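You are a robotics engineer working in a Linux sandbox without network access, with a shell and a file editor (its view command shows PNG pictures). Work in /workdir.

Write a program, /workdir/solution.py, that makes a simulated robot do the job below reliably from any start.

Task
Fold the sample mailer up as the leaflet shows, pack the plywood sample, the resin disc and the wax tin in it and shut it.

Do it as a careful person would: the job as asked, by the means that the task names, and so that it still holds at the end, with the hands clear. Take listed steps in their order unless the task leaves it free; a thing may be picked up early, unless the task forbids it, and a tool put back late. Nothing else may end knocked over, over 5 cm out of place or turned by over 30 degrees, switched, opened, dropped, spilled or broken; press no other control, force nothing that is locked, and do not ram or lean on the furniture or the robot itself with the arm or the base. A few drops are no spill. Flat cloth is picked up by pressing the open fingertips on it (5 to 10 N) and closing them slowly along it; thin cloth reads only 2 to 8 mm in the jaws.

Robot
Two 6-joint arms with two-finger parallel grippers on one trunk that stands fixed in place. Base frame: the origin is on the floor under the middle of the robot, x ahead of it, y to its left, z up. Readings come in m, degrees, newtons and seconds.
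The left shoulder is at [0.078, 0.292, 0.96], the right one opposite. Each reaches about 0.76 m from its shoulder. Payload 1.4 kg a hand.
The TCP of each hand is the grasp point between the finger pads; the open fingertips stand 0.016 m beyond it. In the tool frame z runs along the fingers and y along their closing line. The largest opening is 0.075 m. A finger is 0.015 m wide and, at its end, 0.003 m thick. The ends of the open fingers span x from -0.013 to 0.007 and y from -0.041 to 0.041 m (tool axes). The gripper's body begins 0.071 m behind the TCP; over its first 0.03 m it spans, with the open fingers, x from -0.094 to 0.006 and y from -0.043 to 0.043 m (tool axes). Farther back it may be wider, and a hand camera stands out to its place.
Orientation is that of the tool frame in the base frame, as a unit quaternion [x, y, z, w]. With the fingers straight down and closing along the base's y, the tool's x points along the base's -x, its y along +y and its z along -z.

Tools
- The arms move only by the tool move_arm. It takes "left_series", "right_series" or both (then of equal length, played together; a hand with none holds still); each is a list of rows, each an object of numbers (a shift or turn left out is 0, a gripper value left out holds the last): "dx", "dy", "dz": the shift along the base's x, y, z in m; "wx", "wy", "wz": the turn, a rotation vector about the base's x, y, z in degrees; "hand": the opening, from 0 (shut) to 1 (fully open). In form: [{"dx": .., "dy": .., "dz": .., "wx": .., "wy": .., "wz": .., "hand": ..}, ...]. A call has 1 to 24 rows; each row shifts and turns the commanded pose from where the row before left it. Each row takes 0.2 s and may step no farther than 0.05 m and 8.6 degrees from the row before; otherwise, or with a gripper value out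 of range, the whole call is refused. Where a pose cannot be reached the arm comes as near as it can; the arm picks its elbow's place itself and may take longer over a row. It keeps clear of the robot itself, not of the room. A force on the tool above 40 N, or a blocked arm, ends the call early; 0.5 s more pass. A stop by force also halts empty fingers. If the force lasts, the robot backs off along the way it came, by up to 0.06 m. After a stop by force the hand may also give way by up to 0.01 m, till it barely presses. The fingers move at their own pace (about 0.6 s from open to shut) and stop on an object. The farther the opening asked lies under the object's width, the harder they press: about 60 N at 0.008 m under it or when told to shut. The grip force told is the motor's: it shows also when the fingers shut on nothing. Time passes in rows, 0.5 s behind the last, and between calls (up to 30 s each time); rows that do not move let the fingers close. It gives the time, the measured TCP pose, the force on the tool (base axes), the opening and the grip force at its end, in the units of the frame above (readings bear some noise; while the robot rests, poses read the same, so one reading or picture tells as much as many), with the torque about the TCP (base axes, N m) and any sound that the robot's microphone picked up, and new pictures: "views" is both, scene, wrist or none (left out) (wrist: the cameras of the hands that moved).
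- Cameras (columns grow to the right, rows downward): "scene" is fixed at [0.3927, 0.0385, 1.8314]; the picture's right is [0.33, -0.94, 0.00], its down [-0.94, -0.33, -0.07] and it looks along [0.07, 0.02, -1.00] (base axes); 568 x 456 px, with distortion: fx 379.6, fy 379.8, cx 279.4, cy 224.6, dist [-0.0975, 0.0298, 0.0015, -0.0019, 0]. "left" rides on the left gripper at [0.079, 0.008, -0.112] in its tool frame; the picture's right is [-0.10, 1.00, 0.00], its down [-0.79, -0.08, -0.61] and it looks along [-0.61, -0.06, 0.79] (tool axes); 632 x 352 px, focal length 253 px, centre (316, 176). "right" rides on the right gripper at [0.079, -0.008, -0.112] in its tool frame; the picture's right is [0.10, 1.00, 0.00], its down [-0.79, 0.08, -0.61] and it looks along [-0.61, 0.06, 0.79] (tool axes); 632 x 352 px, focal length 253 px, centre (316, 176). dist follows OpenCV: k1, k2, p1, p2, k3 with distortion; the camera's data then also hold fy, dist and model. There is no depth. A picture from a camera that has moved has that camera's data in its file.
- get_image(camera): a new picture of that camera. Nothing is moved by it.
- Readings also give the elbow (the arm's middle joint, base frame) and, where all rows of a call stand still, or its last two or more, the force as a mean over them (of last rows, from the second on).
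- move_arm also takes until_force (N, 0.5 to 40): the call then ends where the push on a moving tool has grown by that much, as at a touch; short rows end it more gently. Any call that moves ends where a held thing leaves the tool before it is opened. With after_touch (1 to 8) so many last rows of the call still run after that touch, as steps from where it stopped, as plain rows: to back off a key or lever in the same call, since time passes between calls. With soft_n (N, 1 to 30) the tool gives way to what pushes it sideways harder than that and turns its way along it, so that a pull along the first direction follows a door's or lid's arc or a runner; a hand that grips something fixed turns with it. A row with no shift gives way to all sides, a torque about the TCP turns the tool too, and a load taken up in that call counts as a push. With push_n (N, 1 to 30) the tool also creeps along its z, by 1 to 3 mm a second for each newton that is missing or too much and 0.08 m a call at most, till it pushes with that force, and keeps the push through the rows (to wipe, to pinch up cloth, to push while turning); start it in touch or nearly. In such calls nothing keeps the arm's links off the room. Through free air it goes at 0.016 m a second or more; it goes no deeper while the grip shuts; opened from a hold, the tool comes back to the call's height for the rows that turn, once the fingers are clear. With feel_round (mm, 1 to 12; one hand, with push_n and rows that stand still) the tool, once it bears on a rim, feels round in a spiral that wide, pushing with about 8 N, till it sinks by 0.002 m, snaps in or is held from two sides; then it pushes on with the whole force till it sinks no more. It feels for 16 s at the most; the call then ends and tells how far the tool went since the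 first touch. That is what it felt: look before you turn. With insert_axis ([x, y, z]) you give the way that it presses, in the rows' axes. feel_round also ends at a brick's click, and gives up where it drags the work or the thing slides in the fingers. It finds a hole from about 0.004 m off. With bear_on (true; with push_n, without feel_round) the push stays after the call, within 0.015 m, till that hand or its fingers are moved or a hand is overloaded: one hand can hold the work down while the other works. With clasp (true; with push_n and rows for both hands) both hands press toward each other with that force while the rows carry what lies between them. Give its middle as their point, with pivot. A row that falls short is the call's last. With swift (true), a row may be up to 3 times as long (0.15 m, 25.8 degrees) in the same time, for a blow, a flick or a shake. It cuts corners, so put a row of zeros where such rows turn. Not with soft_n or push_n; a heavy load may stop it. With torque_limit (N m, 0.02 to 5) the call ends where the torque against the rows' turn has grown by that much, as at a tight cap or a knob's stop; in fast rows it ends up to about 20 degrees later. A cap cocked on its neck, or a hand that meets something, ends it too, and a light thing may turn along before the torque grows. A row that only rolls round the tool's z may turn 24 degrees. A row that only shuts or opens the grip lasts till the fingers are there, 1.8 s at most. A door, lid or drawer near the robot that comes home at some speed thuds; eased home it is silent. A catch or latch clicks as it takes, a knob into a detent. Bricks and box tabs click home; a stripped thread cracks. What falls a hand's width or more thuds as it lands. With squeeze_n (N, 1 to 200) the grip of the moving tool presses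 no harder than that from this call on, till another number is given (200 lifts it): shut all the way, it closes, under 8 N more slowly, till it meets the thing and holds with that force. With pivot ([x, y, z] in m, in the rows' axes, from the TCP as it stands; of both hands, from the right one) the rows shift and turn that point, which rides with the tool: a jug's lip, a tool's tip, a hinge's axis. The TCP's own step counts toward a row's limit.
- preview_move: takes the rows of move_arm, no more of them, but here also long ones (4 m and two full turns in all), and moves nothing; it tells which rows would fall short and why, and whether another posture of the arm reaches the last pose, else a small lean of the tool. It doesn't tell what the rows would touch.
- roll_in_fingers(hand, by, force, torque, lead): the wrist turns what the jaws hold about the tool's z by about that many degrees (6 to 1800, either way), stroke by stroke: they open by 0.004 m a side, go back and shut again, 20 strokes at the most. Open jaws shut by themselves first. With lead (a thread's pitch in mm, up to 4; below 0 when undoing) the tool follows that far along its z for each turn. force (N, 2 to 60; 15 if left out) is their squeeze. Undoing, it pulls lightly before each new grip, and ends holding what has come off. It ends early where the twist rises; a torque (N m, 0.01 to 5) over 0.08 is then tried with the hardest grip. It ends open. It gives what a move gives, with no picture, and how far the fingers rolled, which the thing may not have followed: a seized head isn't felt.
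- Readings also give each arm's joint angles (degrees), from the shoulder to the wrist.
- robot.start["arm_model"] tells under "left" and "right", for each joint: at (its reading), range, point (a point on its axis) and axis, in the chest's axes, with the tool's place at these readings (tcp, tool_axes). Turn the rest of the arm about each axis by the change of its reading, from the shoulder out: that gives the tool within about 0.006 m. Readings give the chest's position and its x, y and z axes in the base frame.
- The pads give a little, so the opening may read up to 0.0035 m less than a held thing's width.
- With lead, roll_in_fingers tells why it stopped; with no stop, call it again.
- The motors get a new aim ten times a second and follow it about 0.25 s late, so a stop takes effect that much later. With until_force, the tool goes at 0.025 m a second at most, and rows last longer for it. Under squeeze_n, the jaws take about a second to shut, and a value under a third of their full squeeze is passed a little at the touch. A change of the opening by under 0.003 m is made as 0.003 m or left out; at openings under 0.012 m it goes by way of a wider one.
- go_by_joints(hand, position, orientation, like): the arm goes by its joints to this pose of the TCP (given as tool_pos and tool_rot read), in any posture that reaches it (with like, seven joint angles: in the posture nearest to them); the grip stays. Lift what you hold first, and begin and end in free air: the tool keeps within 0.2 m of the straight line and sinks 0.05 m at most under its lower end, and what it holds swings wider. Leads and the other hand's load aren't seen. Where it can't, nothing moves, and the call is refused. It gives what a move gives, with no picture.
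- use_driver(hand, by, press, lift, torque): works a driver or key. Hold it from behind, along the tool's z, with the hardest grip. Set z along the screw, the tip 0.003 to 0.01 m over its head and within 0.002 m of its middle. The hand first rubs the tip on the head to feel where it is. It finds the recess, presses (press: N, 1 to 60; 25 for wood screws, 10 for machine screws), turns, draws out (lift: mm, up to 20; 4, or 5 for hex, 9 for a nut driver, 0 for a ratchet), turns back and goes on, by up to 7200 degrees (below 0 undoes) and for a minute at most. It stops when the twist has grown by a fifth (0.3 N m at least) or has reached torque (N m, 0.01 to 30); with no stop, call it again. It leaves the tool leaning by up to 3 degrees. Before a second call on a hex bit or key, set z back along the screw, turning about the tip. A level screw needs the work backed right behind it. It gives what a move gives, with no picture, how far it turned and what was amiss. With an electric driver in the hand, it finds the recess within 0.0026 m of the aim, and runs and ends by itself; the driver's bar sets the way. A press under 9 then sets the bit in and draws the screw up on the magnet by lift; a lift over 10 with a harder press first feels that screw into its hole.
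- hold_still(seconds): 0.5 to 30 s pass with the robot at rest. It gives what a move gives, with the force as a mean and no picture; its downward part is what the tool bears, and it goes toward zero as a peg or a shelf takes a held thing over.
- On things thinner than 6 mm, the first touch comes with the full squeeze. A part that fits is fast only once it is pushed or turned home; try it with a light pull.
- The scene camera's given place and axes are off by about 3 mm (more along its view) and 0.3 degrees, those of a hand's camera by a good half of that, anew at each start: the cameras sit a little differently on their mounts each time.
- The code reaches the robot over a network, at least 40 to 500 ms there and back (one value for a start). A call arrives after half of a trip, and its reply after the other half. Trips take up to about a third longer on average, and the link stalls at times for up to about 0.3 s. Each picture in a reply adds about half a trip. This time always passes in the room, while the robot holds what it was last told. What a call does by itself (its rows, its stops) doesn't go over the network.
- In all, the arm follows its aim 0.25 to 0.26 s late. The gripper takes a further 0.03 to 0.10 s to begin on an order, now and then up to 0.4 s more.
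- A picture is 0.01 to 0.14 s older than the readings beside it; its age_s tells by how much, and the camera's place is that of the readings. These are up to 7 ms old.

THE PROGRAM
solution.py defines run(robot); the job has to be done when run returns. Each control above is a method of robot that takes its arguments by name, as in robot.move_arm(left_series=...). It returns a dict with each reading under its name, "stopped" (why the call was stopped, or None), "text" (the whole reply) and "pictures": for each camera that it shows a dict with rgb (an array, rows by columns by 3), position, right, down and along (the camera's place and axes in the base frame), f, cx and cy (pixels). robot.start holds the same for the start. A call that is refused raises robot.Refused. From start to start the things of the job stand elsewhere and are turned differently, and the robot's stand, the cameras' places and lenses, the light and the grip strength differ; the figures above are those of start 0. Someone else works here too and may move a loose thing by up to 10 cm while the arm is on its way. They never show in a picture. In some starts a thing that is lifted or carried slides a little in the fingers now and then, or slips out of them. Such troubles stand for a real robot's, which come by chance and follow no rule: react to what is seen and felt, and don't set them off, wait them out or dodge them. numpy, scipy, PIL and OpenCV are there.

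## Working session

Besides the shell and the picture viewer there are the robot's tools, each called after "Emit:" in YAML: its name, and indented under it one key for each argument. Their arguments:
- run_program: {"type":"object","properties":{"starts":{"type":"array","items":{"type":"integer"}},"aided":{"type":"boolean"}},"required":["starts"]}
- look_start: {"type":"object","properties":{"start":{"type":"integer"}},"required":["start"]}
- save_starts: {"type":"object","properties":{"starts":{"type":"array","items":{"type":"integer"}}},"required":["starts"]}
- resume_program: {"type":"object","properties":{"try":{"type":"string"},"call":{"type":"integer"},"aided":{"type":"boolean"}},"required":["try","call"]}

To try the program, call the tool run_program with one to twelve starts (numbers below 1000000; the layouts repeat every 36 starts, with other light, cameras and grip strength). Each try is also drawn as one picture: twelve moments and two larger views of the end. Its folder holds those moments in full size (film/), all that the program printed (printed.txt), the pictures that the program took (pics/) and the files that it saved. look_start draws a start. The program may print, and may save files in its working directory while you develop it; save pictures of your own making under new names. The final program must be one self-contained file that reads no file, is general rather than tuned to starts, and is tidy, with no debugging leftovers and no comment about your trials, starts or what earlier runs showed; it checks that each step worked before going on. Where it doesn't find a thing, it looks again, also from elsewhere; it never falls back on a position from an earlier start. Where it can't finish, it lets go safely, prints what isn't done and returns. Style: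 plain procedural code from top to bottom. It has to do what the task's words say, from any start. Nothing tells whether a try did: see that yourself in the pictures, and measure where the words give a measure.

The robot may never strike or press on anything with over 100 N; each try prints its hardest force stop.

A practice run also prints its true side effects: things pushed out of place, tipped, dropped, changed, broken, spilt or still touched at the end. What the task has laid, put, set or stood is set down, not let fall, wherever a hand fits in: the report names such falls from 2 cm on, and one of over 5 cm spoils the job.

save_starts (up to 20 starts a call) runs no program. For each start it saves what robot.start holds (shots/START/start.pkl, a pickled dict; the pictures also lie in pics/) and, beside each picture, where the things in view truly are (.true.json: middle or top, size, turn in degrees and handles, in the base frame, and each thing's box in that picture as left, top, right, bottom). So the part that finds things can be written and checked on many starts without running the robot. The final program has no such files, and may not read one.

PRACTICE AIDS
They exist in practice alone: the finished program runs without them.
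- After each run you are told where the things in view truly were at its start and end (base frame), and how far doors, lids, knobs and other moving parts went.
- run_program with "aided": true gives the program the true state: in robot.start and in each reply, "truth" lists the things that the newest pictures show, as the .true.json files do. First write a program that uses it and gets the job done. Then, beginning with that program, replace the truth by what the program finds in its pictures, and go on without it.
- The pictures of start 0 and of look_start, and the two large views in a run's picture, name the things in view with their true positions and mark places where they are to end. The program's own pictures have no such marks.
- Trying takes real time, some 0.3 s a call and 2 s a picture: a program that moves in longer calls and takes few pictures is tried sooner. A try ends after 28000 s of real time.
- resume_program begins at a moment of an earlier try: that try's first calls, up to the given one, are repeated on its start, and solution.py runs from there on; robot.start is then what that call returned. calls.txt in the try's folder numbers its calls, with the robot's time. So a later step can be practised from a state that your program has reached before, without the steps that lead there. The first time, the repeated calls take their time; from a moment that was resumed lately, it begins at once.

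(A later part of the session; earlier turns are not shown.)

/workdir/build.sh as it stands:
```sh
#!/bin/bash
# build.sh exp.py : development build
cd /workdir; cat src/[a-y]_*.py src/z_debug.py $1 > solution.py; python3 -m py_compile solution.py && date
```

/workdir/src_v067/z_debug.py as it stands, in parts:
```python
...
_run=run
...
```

```bash
cd /workdir; cut -c1-230 runs/068_start21/debug.txt | sed -E 's/ (RFE|LFE|RBE|LBE|RW)=[-0-9.~]+//g' | head -90
```

```text
#304 332s/564 wing pinched L [ 74.9  61.1 106.2] F[-3.9 -0.1  0.5] o2 back=80.5 lid=3.9 flap=0.9 LW=4.4 RT=1.2 M[385.   5. 742.] -94 t0
#308 335s/572 check left wing LW=15.7 RT=1.2 M[385.   5. 741.] -94 t0
   est  [381.6  11.5 -92.7] front=83~0 back=79~1 lid=6~1 LW=16~1
   checkpoint 308
    == stage 3
#321 348s/594 before L [119.9  76.6  17.9] F[-0.3 -0.1  2.5] o0 front=80.5 back=80.4 LW=15.7 RT=1.2 M[385.   5. 741.] -94 t0
#330 359s/618 held L [69.7 37.  22.7] F[-1.7  2.7  0.6] o0 front=80.5 back=65.6 LW=15.7 RT=1.2 M[386.   5. 741.] -94 t0
#334 362s/628 check left back ear front=80.5 back=65.6 LW=15.7 RT=1.2 M[386.   5. 741.] -94 t0
   est  [383.5  12.5 -92.7] front=83~4 back=65~1 lid=5~1 LW=16~1
#335 365s/632 before L [119.5 -71.5  17.1] F[-2.4  0.8  2.8] o0 front=80.5 back=65.6 LW=15.7 RT=1.2 M[386.   6. 741.] -94 t0
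#344 375s/655 held L [ 71.2 -32.3  21.1] F[ 0.1  0.8 -0.4] o0 front=73.3 back=65.8 RT=1.1 M[389.   6. 741.] -95 t0
#348 377s/662 check left front ear front=73.3 back=65.8 RT=1.1 M[389.   6. 741.] -95 t0
   est  [384.3  13.3 -93.6] front=83~4 back=64~1 lid=5~1 LW=16~1
   checkpoint 350
    == stage 4
#363 394s/692 before R [122.4  80.2   9.5] F[-2.5 -0.1  1.7] o0 front=73.3 back=65.8 RT=1.1 M[389.   6. 741.] -95 t0
#372 404s/714 held R [70.  43.6 23.9] F[-2.4 -1.6  2.3] o0 front=73.3 back=63.6 lid=3.3 RT=1.1 M[390.   6. 741.] -95 t0
#376 407s/724 check right back ear front=73.3 back=63.6 RT=1.1 M[390.   6. 741.] -95 t0
   est  [384.3  12.8 -93.1] front=76~1 back=62~1 lid=5~1 LW=16~0
#377 410s/728 before R [122.  -76.2  13.5] F[-2.1 -0.9  2.3] o0 front=73.3 back=63.6 LW=15.7 RT=1.1 M[390.   5. 741.] -95 t0
#386 420s/750 held R [ 71.2 -34.4  22.5] F[ 0.1 -1.5  2.2] o0 front=72.1 back=63.6 LW=15.8 RT=1.1 M[391.   5. 741.] -95 t0
#390 422s/759 check right front ear front=72.1 back=63.6 LW=15.8 RT=1.1 M[391.   5. 741.] -95 t0
   est  [384.5  11.7 -92.7] front=76~1 back=61~1 lid=5~1 LW=16~0
   checkpoint 392
    == stage 5
#408 439s/793 side front=72.1 back=63.6 lid=3.2 RT=1.1 M[392.   5. 741.] -95 t0
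   est  [387.9  13.  -94.1] front=74~1 back=63~0 lid=4~0 LW=16~0
#418 448s/812 push 24 touch 3.5 level 3.5 L [214.  -17.6   5.5] F[-5.4 11.  13.9] o60 front=72.1 back=63.6 LT=0.4 LI=1.9 RT=1.1 M[392.   5. 741.] -95 t0
#420 451s/817 up L [175.3 -20.2  63.2] F[ 1.7 -0.4 -1.3] o60 front=72.1 back=63.6 LT=4.1 LI=0.8 RT=1.1 M[392.   6. 741.] -95 t0
#422 452s/821 free L [229.6 -19.5  44.7] F[0.5 1.  1.9] o60 front=72.1 back=63.6 LT=4.1 LI=0.8 RT=1.1 M[392.   6. 741.] -95 t0
   est  [389.2  12.6 -93.9] front=74~1 back=63~0 lid=4~0 LW=16~0 LT=4~3
#430 460s/835 push 26 touch 3.7 level 3.6 L [213.5 -18.5   6. ] F[-1.4 10.1 10.5] o60 front=72.1 back=63.6 LT=3.1 LI=3.9 RT=1.1 M[393.   6. 741.] -95 t0
#432 463s/842 up L [183.3 -17.6  65.7] F[ 0.7  2.5 -0.1] o60 front=72.1 back=63.6 LO=9.9 LT=36.2 LI=17.0 RT=1.0 M[393.   6. 741.] -95 t0
#434 464s/847 free L [230.  -18.   45.5] F[ 0.6 -0.4  1.9] o60 front=72.1 back=63.7 LT=14.5 LI=3.8 RT=1.0 M[393.   6. 741.] -95 t0
   est  [389.8  13.  -93.5] front=74~1 back=63~0 lid=4~0 LW=16~0 LT=17~3 LI=2~3
#438 472s/861 over L [107.9 -17.   19.8] F[-1.1  1.9  1.8] o70 front=72.1 back=63.8 LT=155.6 LI=12.5 RT=1.0 M[393.   6. 741.] -95 t0
#442 475s/869 side front=72.1 back=63.8 lid=3.2 LT=88.7 LI=5.7 RT=1.0 M[393.   6. 741.] -95 t0
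   est  [389.8  14.3 -93.5] front=74~1 back=63~0 lid=4~0 LW=16~0 LO=4~1 LT=89~4 LI=2~4
#444 479s/877 gripped L [155.1 -12.   37.4] F[ 0.3 -0.4  0.7] o2 front=72.1 back=63.8 lid=3.2 LT=85.7 LI=4.6 RT=1.0 M[394.   6. 741.] -95 t0
#446 484s/888 raised L [108.4 -14.1  92.5] F[-1.4  3.1 -2.3] o2 front=72.1 back=63.8 LW=15.8 LO=71.5 LT=27.5 LI=-0.6 M[393.   8. 741.] -94 t0
#452 488s/901 side front=72.1 back=63.8 lid=3.2 LO=36.3 LT=53.7 LI=2.8 RT=1.0 M[394.   8. 741.] -94 t0
   est  [390.3  16.  -93.4] front=73~1 back=63~0 lid=4~0 LW=16~0 LO=38~1 LT=60~4 LI=-5~5
#458 498s/921 held L [ 63.4  48.5 170.3] F[5.3 0.2 0.2] o0 front=72.1 back=85.8 lid=8.4 flap=3.5 LW=15.8 LI=2.8 RT=1.0 M[394.   9. 741.] -94 t0
#466 510s/947 held L [ 37.7 -51.3  47.8] F[-3.1  1.5  0.9] o0 front=91.0 back=80.6 LO=36.3 LT=53.8 LI=2.9 RT=1.0 M[395.   9. 741.] -94 t0
#469 514s/954 squared front=83.5 back=80.6 lid=3.7 LW=15.8 LT=53.8 LI=2.9 RT=1.0 M[395.   9. 741.] -94 t0
#472 516s/961 side front=83.5 back=80.6 lid=3.7 LW=15.9 LT=53.8 LI=2.9 RT=1.0 M[395.   9. 741.] -94 t0
   est  [392.   16.8 -92.9] front=81~4 back=80~1 lid=5~2 LW=16~0 LO=39~1 LT=60~4 LI=-6~5
#473 519s/965 before L [146.9 -14.2  17.1] F[1.1 2.2 2.9] o54 front=83.5 back=80.6 lid=3.7 LW=15.9 LO=56.3 LT=100.9 LI=6.5 RT=1.0 M[395.   9. 741.] -94 t0
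#484 squeezed fr=83.4 bk=81.2 O=90.0 T=68.0 I=112.1 tab x=91.91 z=2.68 open 8.4 grip 59 F[ 1.9 -1.4  4.7] tip [93.1  1.3 12.2]
   !! 489 ['heard: click']
#491 dragged 17 fr=87.8 bk=86.0 O=90.4 T=89.4 I=91.1 tab x=91.83 z=0.13 open 9.2 grip 14 F[-6.9  2.6 18.9] tip [93.   4.8 13.7]
#498 dragged 17 fr=88.4 bk=87.9 O=90.4 T=94.0 I=86.4 tab x=91.74 z=-0.43 open 9.5 grip 15 F[-7.4  3.  20.7] tip [93.4  4.3 13.7]
#500 open fr=88.4 bk=87.8 O=89.5 T=94.1 I=85.2 tab x=90.58 z=-0.32 open 30.4 grip 0 F[ 0.9 -0.4 -1.1] tip [93.8 -0.9 19.6]
#506 549s/1034 locked ['left'] LW=15.6 LO=89.5 LT=94.1 LI=85.2 RO=0.3 RT=0.8 M[397.  10. 741.] -94 t0
   est  [394.8  17.  -92.7] front=88~2 back=87~1 lid=2~1 LW=15~1 LO=88~1 LT=90~2 LI=90~2
#520 560s/1058 side front=88.4 back=87.0 lid=-0.8 LW=15.7 LO=89.5 LT=94.2 LI=85.1 RT=0.8 M[398.   9. 741.] -95 t0
   est  [396.7  17.3 -93.1] front=88~1 back=88~1 LW=15~1 LO=89~0 LT=90~2 LI=90~2
#533 571s/1080 push 24 touch 0.9 level -0.4 R [216.1 -20.    3.6] F[-3.9 -8.9  9.4] o60 front=88.4 back=87.0 LO=89.5 LT=94.2 LI=85.1 RT=0.9 RI=1.8 M[399.   9. 741.] -95 t0
#535 574s/1086 up R [187.2 -19.4  65.1] F[ 0.4 -2.1 -1.6] o60 front=88.4 back=87.1 LO=89.5 LT=94.2 LI=85.1 RO=10.3 RT=34.0 RI=15.5 M[399.   9. 741.] -95 t0
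#537 576s/1090 free R [231.1 -17.8  47.4] F[-0.5 -0.4  3.5] o60 front=88.4 back=87.1 lid=-0.5 LO=89.5 LT=94.2 LI=85.1 RT=12.4 RI=1.8 M[399.   9. 741.] -95 t0
   est  [397.   17.5 -93.7] front=88~1 back=88~0 LW=15~1 LO=89~0 LT=90~2 LI=90~2 RT=13~3
#541 583s/1105 over R [110.4 -18.5  22.2] F[ 0.9 -0.8  3. ] o70 front=88.5 back=87.1 LO=89.5 LT=94.2 LI=85.1 RO=0.5 RT=150.8 RI=11.1 M[400.   8. 741.] -95 t0
#545 586s/1113 side front=88.5 back=87.1 lid=-0.5 LW=15.4 LO=89.5 LT=94.2 LI=85.1 RT=85.8 RI=4.2 M[400.   8. 741.] -95 t0
   est  [398.8  17.  -93.8] front=89~1 back=87~0 LW=15~1 LO=88~0 LT=90~2 LI=90~2 RT=87~3 RI=3~4
#547 591s/1122 gripped R [157.  -13.5  40.9] F[1.4 0.2 0.2] o2 front=88.5 back=87.1 lid=-0.5 LW=15.4 LO=89.5 LT=94.2 LI=85.1 RT=85.5 RI=4.1 M[400.   8. 741.] -95 t0
#549 595s/1133 raised R [111.5 -12.9  95.2] F[-0.6 -2.6 -2.6] o2 front=88.5 back=87.1 LO=89.5 LT=94.2 LI=85.1 RO=69.7 RT=30.9 RI=-2.1 M[401.   7. 741.] -95 t0
#555 600s/1150 side front=88.5 back=87.1 lid=-0.3 LW=15.4 LO=89.5 LT=94.2 LI=85.1 RT=56.5 RI=1.4 M[401.   7. 741.] -95 t0
   est  [400.1  15.3 -93.4] front=89~1 back=87~0 LW=15~1 LO=88~0 LT=90~2 LI=90~2 RO=36~1 RT=64~4 RI=-6~5
#556 602s/1157 before R [150.1 -14.3  16.8] F[-1.  -0.6 -1.8] o54 front=88.5 back=87.1 lid=-0.3 LW=15.4 LO=89.5 LT=94.2 LI=85.1 RO=49.6 RT=97.5 RI=4.8 M[401.   7. 741.] -95 t0
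#567 squeezed fr=88.3 bk=87.3 O=90.0 T=68.8 I=111.3 tab x=91.87 z=2.60 open 8.4 grip 59 F[ 2.4  1.9 -0.8] tip [94.   2.  13.1]
   !! 572 ['heard: click']
#574 dragged 17 fr=89.0 bk=87.5 O=90.3 T=94.1 I=86.4 tab x=91.84 z=-0.42 open 9.2 grip 14 F[-5.6 -2.  18.1] tip [94.9  5.2 17. ]
#581 dragged 17 fr=89.3 bk=87.7 O=90.4 T=94.1 I=86.4 tab x=91.85 z=-0.44 open 9.5 grip 15 F[-6.8 -2.1 19.7] tip [95.   5.5 17.2]
#583 open fr=89.3 bk=87.7 O=89.5 T=94.1 I=85.2 tab x=90.58 z=-0.32 open 30.4 grip 0 F[-0.4  0.5 -2.2] tip [95.1  1.2 21.3]
#589 632s/1222 locked ['left', 'right'] LW=15.5 LO=89.5 LT=94.2 LI=85.1 RO=89.5 RT=94.1 RI=85.2 M[405.   7. 741.] -95 t0
   est  [402.5  15.5 -93.8] front=88~2 back=89~0 LW=15~1 LO=88~0 LT=90~2 LI=90~2 RO=88~1 RT=90~2 RI=90~2
   checkpoint 589
```

```bash
cd /workdir && cat > exp.py <<'E'


def experiment(robot):
    _run(robot)
E
./build.sh exp.py; rm -rf src_v069; cp -r src src_v069
```

```text
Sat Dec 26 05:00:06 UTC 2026
```

Emit:
run_program:
  starts: [71,63,37,38,40,42,44,46,49,50,53,55]
  aided: true

```text
start 71: the program ran to its end; ended at 1182 s after 1006 calls; force stops 0; side effects: sample box on the floor; picture: runs/069_start71/film.png
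truly, at the start (base frame, m): sample mailer middle [0.571, 0.182, 0.741], turned 110.0 degrees; plywood sample middle [0.702, -0.19, 0.749], turned -7.0 degrees; sample mailer inside top [0.567, 0.181, 0.743], turned 110.0 degrees; resin disc middle [0.579, -0.193, 0.748], turned -15.0 degrees; wax tin middle [0.532, 0.46, 0.749], turned 81.0 degrees; sample mailer right lid wing middle [0.394, 0.234, 0.741], turned to 0.0 degrees (shut 90.0, open 0.0); sample mailer tuck flap middle [0.364, 0.108, 0.741], turned to -0.0 degrees (shut 90.0, open 0.0); sample mailer right back ear middle [0.463, 0.266, 0.741], turned to 0.0 degrees (shut 90.0, open 0.0); sample mailer lid middle [0.43, 0.132, 0.741], turned to -0.0 degrees (shut 90.0, open 0.0); sample mailer back wall middle [0.5, 0.157, 0.741], turned to -0.0 degrees (shut 90.0, open 0.0); sample mailer right outer wall middle [0.528, 0.302, 0.741], turned to -0.0 degrees (shut 90.0, open 0.0); sample mailer right wall top middle [0.517, 0.333, 0.741], turned to -0.0 degrees (shut 90.0, open 0.0); sample mailer right inner wall middle [0.507, 0.363, 0.741], turned to -0.0 degrees (shut 90.0, open 0.0); sample mailer left lid wing middle [0.467, 0.031, 0.741], turned to 0.0 degrees (shut 90.0, open 0.0); sample mailer left back ear middle [0.54, 0.049, 0.741], turned to 0.0 degrees (shut 90.0, open 0.0); sample mailer right front ear middle [0.602, 0.316, 0.741], turned to -0.0 degrees (shut 90.0, open 0.0)
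truly, at the end (base frame, m): sample mailer middle [0.282, -0.231, 0.001], turned -76.0 degrees; plywood sample middle [0.301, -0.293, 0.012], turned -76.0 degrees; resin disc middle [0.26, -0.204, 0.011], turned -42.0 degrees; wax tin middle [0.27, -0.25, 0.012], turned 147.0 degrees
truly, parts that move: sample mailer right lid wing turns from 90 (shut) to 0 (open) degrees: 0 at the start, -1.5 to 21.3 on the way, 6.5 at the end; sample mailer tuck flap turns from 90 (shut) to 0 (open) degrees: -0 at the start, -3.5 to 148.6 on the way, 94.5 at the end; sample mailer right back ear turns from 90 (shut) to 0 (open) degrees: 0 at the start, -5.2 to 149.8 on the way, 89.4 at the end; sample mailer lid turns from 90 (shut) to 0 (open) degrees: -0 at the start, -12.7 to 23.4 on the way, 2.9 at the end; sample mailer back wall turns from 90 (shut) to 0 (open) degrees: -0 at the start, -0.4 to 91.3 on the way, 89 at the end; sample mailer right outer wall turns from 90 (shut) to 0 (open) degrees: -0 at the start, -0.2 to 90.4 on the way, 89.5 at the end; sample mailer right wall top turns from 90 (shut) to 0 (open) degrees: -0 at the start, -0.1 to 99.2 on the way, 94.4 at the end; sample mailer right inner wall turns from 90 (shut) to 0 (open) degrees: -0 at the start, -2 to 112.2 on the way, 84.8 at the end
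The mailer is folded, packed and shut.

start 63: the program ran to its end; ended at 38 s after 48 calls; force stops 0; side effects: none; picture: runs/069_start63/film.png
truly, at the start (base frame, m): sample mailer middle [0.358, 0.069, 0.741], turned 104.0 degrees; plywood sample middle [0.393, -0.27, 0.749], turned -3.0 degrees; sample mailer inside top [0.354, 0.068, 0.743], turned 104.0 degrees; resin disc middle [0.278, -0.392, 0.748], turned -107.0 degrees; wax tin middle [0.223, 0.306, 0.749], turned -46.0 degrees; sample mailer left back ear middle [0.314, -0.06, 0.741], turned to 0.0 degrees (shut 90.0, open 0.0); sample mailer left inner wall middle [0.404, -0.116, 0.741], turned to -0.0 degrees (shut 90.0, open 0.0); sample mailer left lid wing middle [0.239, -0.071, 0.741], turned to 0.0 degrees (shut 90.0, open 0.0); sample mailer left wall top middle [0.396, -0.086, 0.741], turned to -0.0 degrees (shut 90.0, open 0.0); sample mailer left outer wall middle [0.389, -0.055, 0.741], turned to -0.0 degrees (shut 90.0, open 0.0); sample mailer back wall middle [0.284, 0.051, 0.741], turned to -0.0 degrees (shut 90.0, open 0.0); sample mailer left front ear middle [0.457, -0.025, 0.741], turned to -0.0 degrees (shut 90.0, open 0.0); sample mailer right back ear middle [0.258, 0.163, 0.741], turned to 0.0 degrees (shut 90.0, open 0.0); sample mailer lid middle [0.213, 0.033, 0.741], turned to -0.0 degrees (shut 90.0, open 0.0); sample mailer right lid wing middle [0.187, 0.138, 0.741], turned to 0.0 degrees (shut 90.0, open 0.0); sample mailer right outer wall middle [0.327, 0.193, 0.741], turned to -0.0 degrees (shut 90.0, open 0.0)
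truly, at the end (base frame, m): sample mailer middle [0.358, 0.069, 0.741], turned 104.0 degrees; plywood sample middle [0.393, -0.27, 0.749], turned -3.0 degrees; sample mailer inside top [0.354, 0.068, 0.743], turned 104.0 degrees; resin disc middle [0.278, -0.392, 0.748], turned -107.0 degrees; wax tin middle [0.223, 0.306, 0.749], turned -46.0 degrees; sample mailer right inner wall middle [0.312, 0.255, 0.741], turned to 0.0 degrees (shut 90.0, open 0.0); sample mailer right wall top middle [0.319, 0.224, 0.741], turned to -0.0 degrees (shut 90.0, open 0.0); sample mailer right outer wall middle [0.327, 0.193, 0.741], turned to -0.0 degrees (shut 90.0, open 0.0); sample mailer right front ear middle [0.402, 0.199, 0.741], turned to -0.0 degrees (shut 90.0, open 0.0); sample mailer right back ear middle [0.258, 0.163, 0.741], turned to 0.0 degrees (shut 90.0, open 0.0); sample mailer right lid wing middle [0.187, 0.138, 0.741], turned to 0.0 degrees (shut 90.0, open 0.0); sample mailer left inner wall middle [0.404, -0.116, 0.741], turned to -0.0 degrees (shut 90.0, open 0.0); sample mailer left wall top middle [0.396, -0.086, 0.741], turned to -0.0 degrees (shut 90.0, open 0.0); sample mailer left lid wing middle [0.239, -0.071, 0.741], turned to 0.0 degrees (shut 90.0, open 0.0); sample mailer left back ear middle [0.314, -0.06, 0.741], turned to 0.0 degrees (shut 90.0, open 0.0); sample mailer front wall middle [0.431, 0.087, 0.741], turned to 0.0 degrees (shut 90.0, open 0.0)
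truly, parts that move: sample mailer left back ear turns from 90 (shut) to 0 (open) degrees: 0 at the start, 0 to 0 on the way, 0 at the end; sample mailer left inner wall turns from 90 (shut) to 0 (open) degrees: -0 at the start, -0 to -0 on the way, -0 at the end; sample mailer left lid wing turns from 90 (shut) to 0 (open) degrees: 0 at the start, 0 to 0 on the way, 0 at the end; sample mailer left wall top turns from 90 (shut) to 0 (open) degrees: -0 at the start, -0 to -0 on the way, -0 at the end; sample mailer left outer wall turns from 90 (shut) to 0 (open) degrees: -0 at the start, -0 to -0 on the way, -0 at the end; sample mailer back wall turns from 90 (shut) to 0 (open) degrees: -0 at the start, -0 to -0 on the way, -0 at the end; sample mailer left front ear turns from 90 (shut) to 0 (open) degrees: -0 at the start, -0 to -0 on the way, -0 at the end; sample mailer right back ear turns from 90 (shut) to 0 (open) degrees: 0 at the start, 0 to 0 on the way, 0 at the end
Stopped because the wax tin lies out of reach. Not done: laying out the blank; creasing the front and back walls; standing them up; folding in the left ears; folding in the right ears; locking the side walls; packing the samples; folding the wings and the flap; shutting the lid.

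start 37: the program ran to its end; ended at 937 s after 750 calls; force stops 0; side effects: none; picture: runs/069_start37/film.png
truly, at the start (base frame, m): sample mailer middle [0.42, 0.087, 0.741], turned -91.0 degrees; plywood sample middle [0.5, -0.09, 0.749], turned 105.0 degrees; sample mailer inside top [0.424, 0.087, 0.743], turned -91.0 degrees; resin disc middle [0.323, -0.117, 0.748], turned 153.0 degrees; wax tin middle [0.495, 0.36, 0.749], turned 127.0 degrees; sample mailer left front ear middle [0.348, 0.204, 0.741], turned to -0.0 degrees (shut 90.0, open 0.0); sample mailer left wall top middle [0.423, 0.247, 0.741], turned to -0.0 degrees (shut 90.0, open 0.0); sample mailer left outer wall middle [0.423, 0.214, 0.741], turned to -0.0 degrees (shut 90.0, open 0.0); sample mailer right front ear middle [0.343, -0.026, 0.741], turned to -0.0 degrees (shut 90.0, open 0.0); sample mailer left inner wall middle [0.424, 0.278, 0.741], turned to -0.0 degrees (shut 90.0, open 0.0); sample mailer right wall top middle [0.416, -0.073, 0.741], turned to -0.0 degrees (shut 90.0, open 0.0); sample mailer right inner wall middle [0.415, -0.104, 0.741], turned to -0.0 degrees (shut 90.0, open 0.0); sample mailer right outer wall middle [0.417, -0.041, 0.741], turned to -0.0 degrees (shut 90.0, open 0.0); sample mailer left back ear middle [0.496, 0.2, 0.741], turned to 0.0 degrees (shut 90.0, open 0.0); sample mailer front wall middle [0.345, 0.089, 0.741], turned to 0.0 degrees (shut 90.0, open 0.0); sample mailer right back ear middle [0.491, -0.03, 0.741], turned to 0.0 degrees (shut 90.0, open 0.0)
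truly, at the end (base frame, m): sample mailer middle [0.407, -0.009, 0.741], turned -90.0 degrees; sample mailer right wall top middle [0.407, -0.104, 0.799], turned to 94.3 degrees (shut 90.0, open 0.0); sample mailer left wall top middle [0.406, 0.086, 0.799], turned to 94.6 degrees (shut 90.0, open 0.0); sample mailer right outer wall middle [0.407, -0.107, 0.771], turned to 89.5 degrees (shut 90.0, open 0.0); sample mailer left outer wall middle [0.406, 0.09, 0.771], turned to 89.5 degrees (shut 90.0, open 0.0); sample mailer right inner wall middle [0.407, -0.1, 0.771], turned to 85.0 degrees (shut 90.0, open 0.0); sample mailer left inner wall middle [0.406, 0.083, 0.771], turned to 84.7 degrees (shut 90.0, open 0.0); sample mailer left lid wing middle [0.408, 0.077, 0.777], turned to 92.9 degrees (shut 90.0, open 0.0); sample mailer lid middle [0.407, -0.009, 0.797], turned to 91.5 degrees (shut 90.0, open 0.0); sample mailer front wall middle [0.36, -0.009, 0.77], turned to 89.1 degrees (shut 90.0, open 0.0); sample mailer tuck flap middle [0.363, -0.009, 0.77], turned to 88.1 degrees (shut 90.0, open 0.0)
truly, parts that move: sample mailer left front ear turns from 90 (shut) to 0 (open) degrees: -0 at the start, -11.4 to 153.7 on the way, 89.4 at the end; sample mailer left wall top turns from 90 (shut) to 0 (open) degrees: -0 at the start, -0.2 to 154.1 on the way, 94.6 at the end; sample mailer left outer wall turns from 90 (shut) to 0 (open) degrees: -0 at the start, -0.1 to 90.4 on the way, 89.5 at the end; sample mailer right front ear turns from 90 (shut) to 0 (open) degrees: -0 at the start, -11.4 to 166.1 on the way, 89.5 at the end; sample mailer left inner wall turns from 90 (shut) to 0 (open) degrees: -0 at the start, -0.2 to 112.1 on the way, 84.7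 at the end; sample mailer right wall top turns from 90 (shut) to 0 (open) degrees: -0 at the start, -0 to 99.8 on the way, 94.3 at the end; sample mailer right inner wall turns from 90 (shut) to 0 (open) degrees: -0 at the start, -0.8 to 111.4 on the way, 85 at the end; sample mailer right outer wall turns from 90 (shut) to 0 (open) degrees: -0 at the start, -0.2 to 90.4 on the way, 89.5 at the end
The mailer is folded, packed and shut.

start 38: the program ran to its end; ended at 1056 s after 831 calls; force stops 0; side effects: none; picture: runs/069_start38/film.png
truly, at the start (base frame, m): sample mailer middle [0.434, 0.043, 0.741], turned 145.0 degrees; plywood sample middle [0.482, -0.215, 0.749], turned 74.0 degrees; sample mailer inside top [0.432, 0.04, 0.743], turned 145.0 degrees; resin disc middle [0.543, -0.297, 0.748], turned -58.0 degrees; wax tin middle [0.396, 0.32, 0.749], turned -111.0 degrees; sample mailer right back ear middle [0.297, 0.049, 0.741], turned to 0.0 degrees (shut 90.0, open 0.0); sample mailer right wall top middle [0.304, 0.136, 0.741], turned to -0.0 degrees (shut 90.0, open 0.0); sample mailer right inner wall middle [0.278, 0.154, 0.741], turned to -0.0 degrees (shut 90.0, open 0.0); sample mailer right outer wall middle [0.33, 0.117, 0.741], turned to -0.0 degrees (shut 90.0, open 0.0); sample mailer right lid wing middle [0.26, -0.016, 0.741], turned to 0.0 degrees (shut 90.0, open 0.0); sample mailer right front ear middle [0.383, 0.17, 0.741], turned to -0.0 degrees (shut 90.0, open 0.0); sample mailer back wall middle [0.39, -0.019, 0.741], turned to -0.0 degrees (shut 90.0, open 0.0); sample mailer lid middle [0.347, -0.079, 0.741], turned to -0.0 degrees (shut 90.0, open 0.0); sample mailer front wall middle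 [0.478, 0.105, 0.741], turned to 0.0 degrees (shut 90.0, open 0.0); sample mailer tuck flap middle [0.307, -0.136, 0.741], turned to -0.0 degrees (shut 90.0, open 0.0); sample mailer left back ear middle [0.485, -0.084, 0.741], turned to 0.0 degrees (shut 90.0, open 0.0)
truly, at the end (base frame, m): sample mailer left wall top middle [0.402, 0.111, 0.799], turned to 94.3 degrees (shut 90.0, open 0.0); sample mailer left outer wall middle [0.402, 0.114, 0.771], turned to 89.5 degrees (shut 90.0, open 0.0); sample mailer left inner wall middle [0.402, 0.107, 0.771], turned to 85.0 degrees (shut 90.0, open 0.0); sample mailer left lid wing middle [0.404, 0.101, 0.777], turned to 94.4 degrees (shut 90.0, open 0.0); sample mailer right wall top middle [0.401, -0.079, 0.799], turned to 94.3 degrees (shut 90.0, open 0.0); sample mailer right outer wall middle [0.401, -0.083, 0.771], turned to 89.5 degrees (shut 90.0, open 0.0); sample mailer right inner wall middle [0.401, -0.075, 0.771], turned to 85.0 degrees (shut 90.0, open 0.0); sample mailer right lid wing middle [0.403, -0.07, 0.777], turned to 93.9 degrees (shut 90.0, open 0.0); sample mailer lid middle [0.402, 0.016, 0.797], turned to 91.4 degrees (shut 90.0, open 0.0); sample mailer front wall middle [0.355, 0.016, 0.77], turned to 89.1 degrees (shut 90.0, open 0.0); sample mailer back wall middle [0.448, 0.016, 0.771], turned to 91.3 degrees (shut 90.0, open 0.0)
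truly, parts that move: sample mailer right back ear turns from 90 (shut) to 0 (open) degrees: 0 at the start, -5.8 to 153.5 on the way, 89.4 at the end; sample mailer right wall top turns from 90 (shut) to 0 (open) degrees: -0 at the start, -0 to 154.2 on the way, 94.3 at the end; sample mailer right inner wall turns from 90 (shut) to 0 (open) degrees: -0 at the start, -1.8 to 110.7 on the way, 85 at the end; sample mailer right outer wall turns from 90 (shut) to 0 (open) degrees: -0 at the start, -0.2 to 90.4 on the way, 89.5 at the end; sample mailer right lid wing turns from 90 (shut) to 0 (open) degrees: 0 at the start, 0 to 163 on the way, 93.9 at the end; sample mailer right front ear turns from 90 (shut) to 0 (open) degrees: -0 at the start, -14.8 to 166.9 on the way, 89.4 at the end; sample mailer back wall turns from 90 (shut) to 0 (open) degrees: -0 at the start, -0.5 to 91.4 on the way, 91.3 at the end; sample mailer lid turns from 90 (shut) to 0 (open) degrees: -0 at the start, -11.3 to 91.5 on the way, 91.4 at the end
The mailer is folded, packed and shut.

start 40: the program ran to its end; ended at 855 s after 758 calls; force stops 0; side effects: none; picture: runs/069_start40/film.png
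truly, at the start (base frame, m): sample mailer middle [0.355, 0.135, 0.741], turned -102.0 degrees; plywood sample middle [0.463, -0.236, 0.749], turned 150.0 degrees; sample mailer inside top [0.359, 0.134, 0.743], turned -102.0 degrees; resin disc middle [0.385, -0.092, 0.748], turned -145.0 degrees; wax tin middle [0.328, 0.432, 0.749], turned 171.0 degrees; sample mailer left front ear middle [0.307, 0.263, 0.741], turned to -0.0 degrees (shut 90.0, open 0.0); sample mailer left outer wall middle [0.382, 0.259, 0.741], turned to -0.0 degrees (shut 90.0, open 0.0); sample mailer left wall top middle [0.389, 0.291, 0.741], turned to -0.0 degrees (shut 90.0, open 0.0); sample mailer left inner wall middle [0.396, 0.322, 0.741], turned to -0.0 degrees (shut 90.0, open 0.0); sample mailer left back ear middle [0.452, 0.231, 0.741], turned to 0.0 degrees (shut 90.0, open 0.0); sample mailer front wall middle [0.282, 0.151, 0.741], turned to 0.0 degrees (shut 90.0, open 0.0); sample mailer back wall middle [0.429, 0.119, 0.741], turned to -0.0 degrees (shut 90.0, open 0.0); sample mailer left lid wing middle [0.524, 0.208, 0.741], turned to 0.0 degrees (shut 90.0, open 0.0); sample mailer lid middle [0.501, 0.103, 0.741], turned to -0.0 degrees (shut 90.0, open 0.0); sample mailer right front ear middle [0.258, 0.038, 0.741], turned to -0.0 degrees (shut 90.0, open 0.0); sample mailer right outer wall middle [0.328, 0.01, 0.741], turned to -0.0 degrees (shut 90.0, open 0.0)
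truly, at the end (base frame, m): sample mailer right wall top middle [0.403, -0.078, 0.799], turned to 94.4 degrees (shut 90.0, open 0.0); sample mailer left wall top middle [0.399, 0.112, 0.799], turned to 94.4 degrees (shut 90.0, open 0.0); sample mailer right outer wall middle [0.403, -0.082, 0.771], turned to 89.5 degrees (shut 90.0, open 0.0); sample mailer left outer wall middle [0.399, 0.115, 0.771], turned to 89.5 degrees (shut 90.0, open 0.0); sample mailer right inner wall middle [0.403, -0.074, 0.771], turned to 84.9 degrees (shut 90.0, open 0.0); sample mailer left inner wall middle [0.399, 0.108, 0.771], turned to 84.9 degrees (shut 90.0, open 0.0); sample mailer left lid wing middle [0.401, 0.102, 0.777], turned to 94.5 degrees (shut 90.0, open 0.0); sample mailer lid middle [0.401, 0.017, 0.797], turned to 91.5 degrees (shut 90.0, open 0.0); sample mailer front wall middle [0.354, 0.016, 0.77], turned to 89.1 degrees (shut 90.0, open 0.0)
truly, parts that move: sample mailer left front ear turns from 90 (shut) to 0 (open) degrees: -0 at the start, -13.4 to 158.8 on the way, 89.4 at the end; sample mailer left outer wall turns from 90 (shut) to 0 (open) degrees: -0 at the start, -0.1 to 90.4 on the way, 89.5 at the end; sample mailer left wall top turns from 90 (shut) to 0 (open) degrees: -0 at the start, -0 to 149.5 on the way, 94.4 at the end; sample mailer left inner wall turns from 90 (shut) to 0 (open) degrees: -0 at the start, -0.1 to 111.9 on the way, 84.9 at the end; sample mailer left back ear turns from 90 (shut) to 0 (open) degrees: 0 at the start, -1.1 to 146.7 on the way, 89.4 at the end; sample mailer front wall turns from 90 (shut) to 0 (open) degrees: 0 at the start, 0 to 141.2 on the way, 89.1 at the end; sample mailer back wall turns from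 90 (shut) to 0 (open) degrees: -0 at the start, -0.2 to 91.4 on the way, 91.3 at the end; sample mailer left lid wing turns from 90 (shut) to 0 (open) degrees: 0 at the start, 0 to 164.4 on the way, 94.5 at the end
The mailer is folded, packed and shut.

start 42: the program ran to its end; ended at 861 s after 747 calls; force stops 0; side effects: none; picture: runs/069_start42/film.png
truly, at the start (base frame, m): sample mailer middle [0.434, 0.168, 0.741], turned -115.0 degrees; plywood sample middle [0.483, -0.232, 0.749], turned -103.0 degrees; sample mailer inside top [0.437, 0.167, 0.743], turned -115.0 degrees; resin disc middle [0.453, -0.059, 0.748], turned -117.0 degrees; wax tin middle [0.508, 0.465, 0.749], turned -48.0 degrees; sample mailer left front ear middle [0.415, 0.304, 0.741], turned to -0.0 degrees (shut 90.0, open 0.0); sample mailer front wall middle [0.365, 0.2, 0.741], turned to 0.0 degrees (shut 90.0, open 0.0); sample mailer left outer wall middle [0.487, 0.284, 0.741], turned to -0.0 degrees (shut 90.0, open 0.0); sample mailer left wall top middle [0.501, 0.313, 0.741], turned to -0.0 degrees (shut 90.0, open 0.0); sample mailer left inner wall middle [0.514, 0.342, 0.741], turned to -0.0 degrees (shut 90.0, open 0.0); sample mailer left back ear middle [0.549, 0.242, 0.741], turned to 0.0 degrees (shut 90.0, open 0.0); sample mailer right front ear middle [0.318, 0.095, 0.741], turned to -0.0 degrees (shut 90.0, open 0.0); sample mailer back wall middle [0.502, 0.137, 0.741], turned to -0.0 degrees (shut 90.0, open 0.0); sample mailer right outer wall middle [0.38, 0.052, 0.741], turned to -0.0 degrees (shut 90.0, open 0.0); sample mailer left lid wing middle [0.614, 0.204, 0.741], turned to 0.0 degrees (shut 90.0, open 0.0);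 sample mailer right wall top middle [0.367, 0.023, 0.741], turned to -0.0 degrees (shut 90.0, open 0.0)
truly, at the end (base frame, m): sample mailer middle [0.416, 0.009, 0.741], turned -95.0 degrees; plywood sample middle [0.417, -0.042, 0.752], turned -95.0 degrees; wax tin middle [0.404, 0.02, 0.752], turned -14.0 degrees; sample mailer left wall top middle [0.424, 0.104, 0.799], turned to 94.6 degrees (shut 90.0, open 0.0); sample mailer left lid wing middle [0.42, 0.095, 0.809], turned to 93.4 degrees (shut 90.0, open 0.0); sample mailer right wall top middle [0.408, -0.086, 0.799], turned to 94.5 degrees (shut 90.0, open 0.0); sample mailer right lid wing middle [0.406, -0.076, 0.809], turned to 93.6 degrees (shut 90.0, open 0.0); sample mailer left outer wall middle [0.424, 0.107, 0.771], turned to 89.6 degrees (shut 90.0, open 0.0); sample mailer left inner wall middle [0.423, 0.1, 0.771], turned to 84.7 degrees (shut 90.0, open 0.0); sample mailer right outer wall middle [0.408, -0.089, 0.771], turned to 89.6 degrees (shut 90.0, open 0.0); sample mailer right inner wall middle [0.408, -0.082, 0.771], turned to 84.7 degrees (shut 90.0, open 0.0); sample mailer tuck flap middle [0.366, 0.013, 0.842], turned to 61.8 degrees (shut 90.0, open 0.0); sample mailer lid middle [0.425, 0.008, 0.826], turned to 52.3 degrees (shut 90.0, open 0.0); sample mailer front wall middle [0.37, 0.013, 0.77], turned to 90.8 degrees (shut 90.0, open 0.0)
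truly, parts that move: sample mailer left front ear turns from 90 (shut) to 0 (open) degrees: -0 at the start, -11.7 to 162.6 on the way, 89.4 at the end; sample mailer front wall turns from 90 (shut) to 0 (open) degrees: 0 at the start, 0 to 140.4 on the way, 90.8 at the end; sample mailer left outer wall turns from 90 (shut) to 0 (open) degrees: -0 at the start, -0.1 to 90.3 on the way, 89.6 at the end; sample mailer left wall top turns from 90 (shut) to 0 (open) degrees: -0 at the start, -0 to 155.6 on the way, 94.6 at the end; sample mailer left inner wall turns from 90 (shut) to 0 (open) degrees: -0 at the start, -0.6 to 113.4 on the way, 84.7 at the end; sample mailer left back ear turns from 90 (shut) to 0 (open) degrees: 0 at the start, -1.1 to 147.6 on the way, 89.4 at the end; sample mailer right front ear turns from 90 (shut) to 0 (open) degrees: -0 at the start, -11.7 to 162.1 on the way, 89.4 at the end; sample mailer back wall turns from 90 (shut) to 0 (open) degrees: -0 at the start, -0.3 to 106 on the way, 91.2 at the end
The mailer is folded, packed and shut.

start 44: the program ran to its end; ended at 1126 s after 846 calls; force stops 0; side effects: none; picture: runs/069_start44/film.png
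truly, at the start (base frame, m): sample mailer middle [0.445, 0.069, 0.741], turned 40.0 degrees; plywood sample middle [0.393, -0.259, 0.749], turned -60.0 degrees; sample mailer inside top [0.443, 0.072, 0.743], turned 40.0 degrees; resin disc middle [0.488, -0.187, 0.748], turned -142.0 degrees; wax tin middle [0.483, 0.43, 0.749], turned 51.0 degrees; sample mailer lid middle [0.349, 0.183, 0.741], turned to -0.0 degrees (shut 90.0, open 0.0); sample mailer back wall middle [0.396, 0.126, 0.741], turned to -0.0 degrees (shut 90.0, open 0.0); sample mailer left inner wall middle [0.299, -0.055, 0.741], turned to -0.0 degrees (shut 90.0, open 0.0); sample mailer tuck flap middle [0.303, 0.236, 0.741], turned to -0.0 degrees (shut 90.0, open 0.0); sample mailer left wall top middle [0.323, -0.035, 0.741], turned to -0.0 degrees (shut 90.0, open 0.0); sample mailer left lid wing middle [0.267, 0.113, 0.741], turned to 0.0 degrees (shut 90.0, open 0.0); sample mailer left front ear middle [0.405, -0.062, 0.741], turned to -0.0 degrees (shut 90.0, open 0.0); sample mailer left outer wall middle [0.348, -0.014, 0.741], turned to -0.0 degrees (shut 90.0, open 0.0); sample mailer right lid wing middle [0.431, 0.252, 0.741], turned to 0.0 degrees (shut 90.0, open 0.0); sample mailer left back ear middle [0.31, 0.051, 0.741], turned to 0.0 degrees (shut 90.0, open 0.0); sample mailer right back ear middle [0.485, 0.199, 0.741], turned to 0.0 degrees (shut 90.0, open 0.0)
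truly, at the end (base frame, m): sample mailer left wall top middle [0.416, 0.112, 0.799], turned to 94.1 degrees (shut 90.0, open 0.0); sample mailer left outer wall middle [0.415, 0.116, 0.771], turned to 89.5 degrees (shut 90.0, open 0.0); sample mailer left inner wall middle [0.416, 0.108, 0.771], turned to 85.2 degrees (shut 90.0, open 0.0); sample mailer left lid wing middle [0.417, 0.103, 0.777], turned to 93.9 degrees (shut 90.0, open 0.0); sample mailer right wall top middle [0.417, -0.078, 0.8], turned to 90.1 degrees (shut 90.0, open 0.0); sample mailer right outer wall middle [0.417, -0.081, 0.771], turned to 89.5 degrees (shut 90.0, open 0.0); sample mailer right inner wall middle [0.417, -0.074, 0.771], turned to 89.2 degrees (shut 90.0, open 0.0); sample mailer front wall middle [0.369, 0.017, 0.77], turned to 89.1 degrees (shut 90.0, open 0.0); sample mailer lid middle [0.417, 0.017, 0.797], turned to 91.5 degrees (shut 90.0, open 0.0)
truly, parts that move: sample mailer lid turns from 90 (shut) to 0 (open) degrees: -0 at the start, -11.6 to 91.5 on the way, 91.5 at the end; sample mailer back wall turns from 90 (shut) to 0 (open) degrees: -0 at the start, -0.1 to 105.9 on the way, 91.3 at the end; sample mailer left inner wall turns from 90 (shut) to 0 (open) degrees: -0 at the start, -0 to 111.4 on the way, 85.2 at the end; sample mailer tuck flap turns from 90 (shut) to 0 (open) degrees: -0 at the start, -4.9 to 135.7 on the way, 88.1 at the end; sample mailer left wall top turns from 90 (shut) to 0 (open) degrees: -0 at the start, -0 to 149.3 on the way, 94.1 at the end; sample mailer left lid wing turns from 90 (shut) to 0 (open) degrees: 0 at the start, 0 to 162.5 on the way, 93.9 at the end; sample mailer left front ear turns from 90 (shut) to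 0 (open) degrees: -0 at the start, -11.1 to 161.4 on the way, 89.4 at the end; sample mailer left outer wall turns from 90 (shut) to 0 (open) degrees: -0 at the start, -0.2 to 90.4 on the way, 89.5 at the end
The mailer is folded, packed and shut.

start 46: the program ran to its end; ended at 888 s after 808 calls; force stops 0; side effects: none; picture: runs/069_start46/film.png
truly, at the start (base frame, m): sample mailer middle [0.499, 0.103, 0.741], turned 24.0 degrees; plywood sample middle [0.321, -0.169, 0.749], turned 120.0 degrees; sample mailer inside top [0.497, 0.107, 0.743], turned 24.0 degrees; resin disc middle [0.443, -0.191, 0.748], turned 29.0 degrees; wax tin middle [0.508, 0.484, 0.749], turned 22.0 degrees; sample mailer left inner wall middle [0.324, 0.025, 0.741], turned to -0.0 degrees (shut 90.0, open 0.0); sample mailer left wall top middle [0.353, 0.038, 0.741], turned to -0.0 degrees (shut 90.0, open 0.0); sample mailer left outer wall middle [0.382, 0.051, 0.741], turned to -0.0 degrees (shut 90.0, open 0.0); sample mailer left front ear middle [0.424, -0.011, 0.741], turned to -0.0 degrees (shut 90.0, open 0.0); sample mailer left back ear middle [0.364, 0.124, 0.741], turned to 0.0 degrees (shut 90.0, open 0.0); sample mailer left lid wing middle [0.339, 0.195, 0.741], turned to 0.0 degrees (shut 90.0, open 0.0); sample mailer lid middle [0.437, 0.24, 0.741], turned to -0.0 degrees (shut 90.0, open 0.0); sample mailer tuck flap middle [0.409, 0.304, 0.741], turned to -0.0 degrees (shut 90.0, open 0.0); sample mailer back wall middle [0.468, 0.172, 0.741], turned to -0.0 degrees (shut 90.0, open 0.0); sample mailer front wall middle [0.53, 0.035, 0.741], turned to 0.0 degrees (shut 90.0, open 0.0); sample mailer right lid wing middle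 [0.536, 0.284, 0.741], turned to 0.0 degrees (shut 90.0, open 0.0)
truly, at the end (base frame, m): sample mailer right wall top middle [0.398, -0.099, 0.799], turned to 94.4 degrees (shut 90.0, open 0.0); sample mailer left wall top middle [0.396, 0.092, 0.799], turned to 94.3 degrees (shut 90.0, open 0.0); sample mailer right outer wall middle [0.398, -0.102, 0.771], turned to 89.5 degrees (shut 90.0, open 0.0); sample mailer left outer wall middle [0.396, 0.095, 0.771], turned to 89.5 degrees (shut 90.0, open 0.0); sample mailer right inner wall middle [0.398, -0.095, 0.771], turned to 84.9 degrees (shut 90.0, open 0.0); sample mailer left inner wall middle [0.396, 0.088, 0.771], turned to 85.0 degrees (shut 90.0, open 0.0); sample mailer left lid wing middle [0.397, 0.082, 0.777], turned to 93.4 degrees (shut 90.0, open 0.0); sample mailer lid middle [0.397, -0.003, 0.797], turned to 91.5 degrees (shut 90.0, open 0.0); sample mailer front wall middle [0.35, -0.004, 0.77], turned to 89.1 degrees (shut 90.0, open 0.0)
truly, parts that move: sample mailer left inner wall turns from 90 (shut) to 0 (open) degrees: -0 at the start, -2 to 112 on the way, 85 at the end; sample mailer left wall top turns from 90 (shut) to 0 (open) degrees: -0 at the start, -0 to 151.4 on the way, 94.3 at the end; sample mailer left outer wall turns from 90 (shut) to 0 (open) degrees: -0 at the start, -0.1 to 90.4 on the way, 89.5 at the end; sample mailer left front ear turns from 90 (shut) to 0 (open) degrees: -0 at the start, -11 to 156 on the way, 89.4 at the end; sample mailer left back ear turns from 90 (shut) to 0 (open) degrees: 0 at the start, -1 to 146.4 on the way, 89.4 at the end; sample mailer left lid wing turns from 90 (shut) to 0 (open) degrees: 0 at the start, 0 to 162.7 on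 the way, 93.4 at the end; sample mailer lid turns from 90 (shut) to 0 (open) degrees: -0 at the start, -10.1 to 91.5 on the way, 91.5 at the end; sample mailer tuck flap turns from 90 (shut) to 0 (open) degrees: -0 at the start, -4 to 138.1 on the way, 88.1 at the end
The mailer is folded, packed and shut.

start 49: the program ran to its end; ended at 836 s after 750 calls; force stops 0; side effects: none; picture: runs/069_start49/film.png
truly, at the start (base frame, m): sample mailer middle [0.384, 0.075, 0.741], turned -79.0 degrees; plywood sample middle [0.401, -0.325, 0.749], turned -78.0 degrees; sample mailer inside top [0.388, 0.076, 0.743], turned -79.0 degrees; resin disc middle [0.643, -0.057, 0.748], turned -41.0 degrees; wax tin middle [0.464, 0.295, 0.749], turned -100.0 degrees; sample mailer right front ear middle [0.335, -0.052, 0.741], turned to -0.0 degrees (shut 90.0, open 0.0); sample mailer left front ear middle [0.289, 0.173, 0.741], turned to -0.0 degrees (shut 90.0, open 0.0); sample mailer right inner wall middle [0.422, -0.112, 0.741], turned to -0.0 degrees (shut 90.0, open 0.0); sample mailer right wall top middle [0.416, -0.082, 0.741], turned to -0.0 degrees (shut 90.0, open 0.0); sample mailer right outer wall middle [0.41, -0.05, 0.741], turned to -0.0 degrees (shut 90.0, open 0.0); sample mailer left outer wall middle [0.359, 0.2, 0.741], turned to -0.0 degrees (shut 90.0, open 0.0); sample mailer front wall middle [0.31, 0.06, 0.741], turned to 0.0 degrees (shut 90.0, open 0.0); sample mailer left wall top middle [0.352, 0.232, 0.741], turned to -0.0 degrees (shut 90.0, open 0.0); sample mailer left inner wall middle [0.346, 0.263, 0.741], turned to -0.0 degrees (shut 90.0, open 0.0); sample mailer left back ear middle [0.434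, 0.203, 0.741], turned to 0.0 degrees (shut 90.0, open 0.0); sample mailer right back ear middle [0.48, -0.023, 0.741], turned to 0.0 degrees (shut 90.0, open 0.0)
truly, at the end (base frame, m): sample mailer left wall top middle [0.397, 0.103, 0.799], turned to 94.6 degrees (shut 90.0, open 0.0); sample mailer right wall top middle [0.41, -0.087, 0.799], turned to 94.8 degrees (shut 90.0, open 0.0); sample mailer left outer wall middle [0.397, 0.106, 0.771], turned to 89.5 degrees (shut 90.0, open 0.0); sample mailer right outer wall middle [0.41, -0.09, 0.771], turned to 89.5 degrees (shut 90.0, open 0.0); sample mailer left inner wall middle [0.397, 0.099, 0.771], turned to 84.7 degrees (shut 90.0, open 0.0); sample mailer left lid wing middle [0.399, 0.094, 0.776], turned to 92.8 degrees (shut 90.0, open 0.0); sample mailer right inner wall middle [0.41, -0.083, 0.771], turned to 84.5 degrees (shut 90.0, open 0.0); sample mailer right lid wing middle [0.411, -0.077, 0.776], turned to 94.0 degrees (shut 90.0, open 0.0); sample mailer front wall middle [0.357, 0.005, 0.77], turned to 89.1 degrees (shut 90.0, open 0.0); sample mailer lid middle [0.404, 0.008, 0.797], turned to 91.5 degrees (shut 90.0, open 0.0)
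truly, parts that move: sample mailer right front ear turns from 90 (shut) to 0 (open) degrees: -0 at the start, -12.1 to 162.6 on the way, 89.4 at the end; sample mailer left front ear turns from 90 (shut) to 0 (open) degrees: -0 at the start, -12.1 to 154.2 on the way, 89.4 at the end; sample mailer right inner wall turns from 90 (shut) to 0 (open) degrees: -0 at the start, -0 to 112.5 on the way, 84.5 at the end; sample mailer right wall top turns from 90 (shut) to 0 (open) degrees: -0 at the start, -0 to 152.1 on the way, 94.8 at the end; sample mailer right outer wall turns from 90 (shut) to 0 (open) degrees: -0 at the start, -0.2 to 90.4 on the way, 89.5 at the end; sample mailer left outer wall turns from 90 (shut) to 0 (open) degrees: -0 at the start, -0.1 to 90.4 on the way, 89.5 at the end; sample mailer front wall turns from 90 (shut) to 0 (open) degrees: 0 at the start, 0 to 140.6 on the way, 89.1 at the end; sample mailer left wall top turns from 90 (shut) to 0 (open) degrees: -0 at the start, -0 to 148.8 on the way, 94.6 at the end
The mailer is folded, packed and shut.

start 50: the program ran to its end; ended at 1003 s after 768 calls; force stops 0; side effects: none; picture: runs/069_start50/film.png
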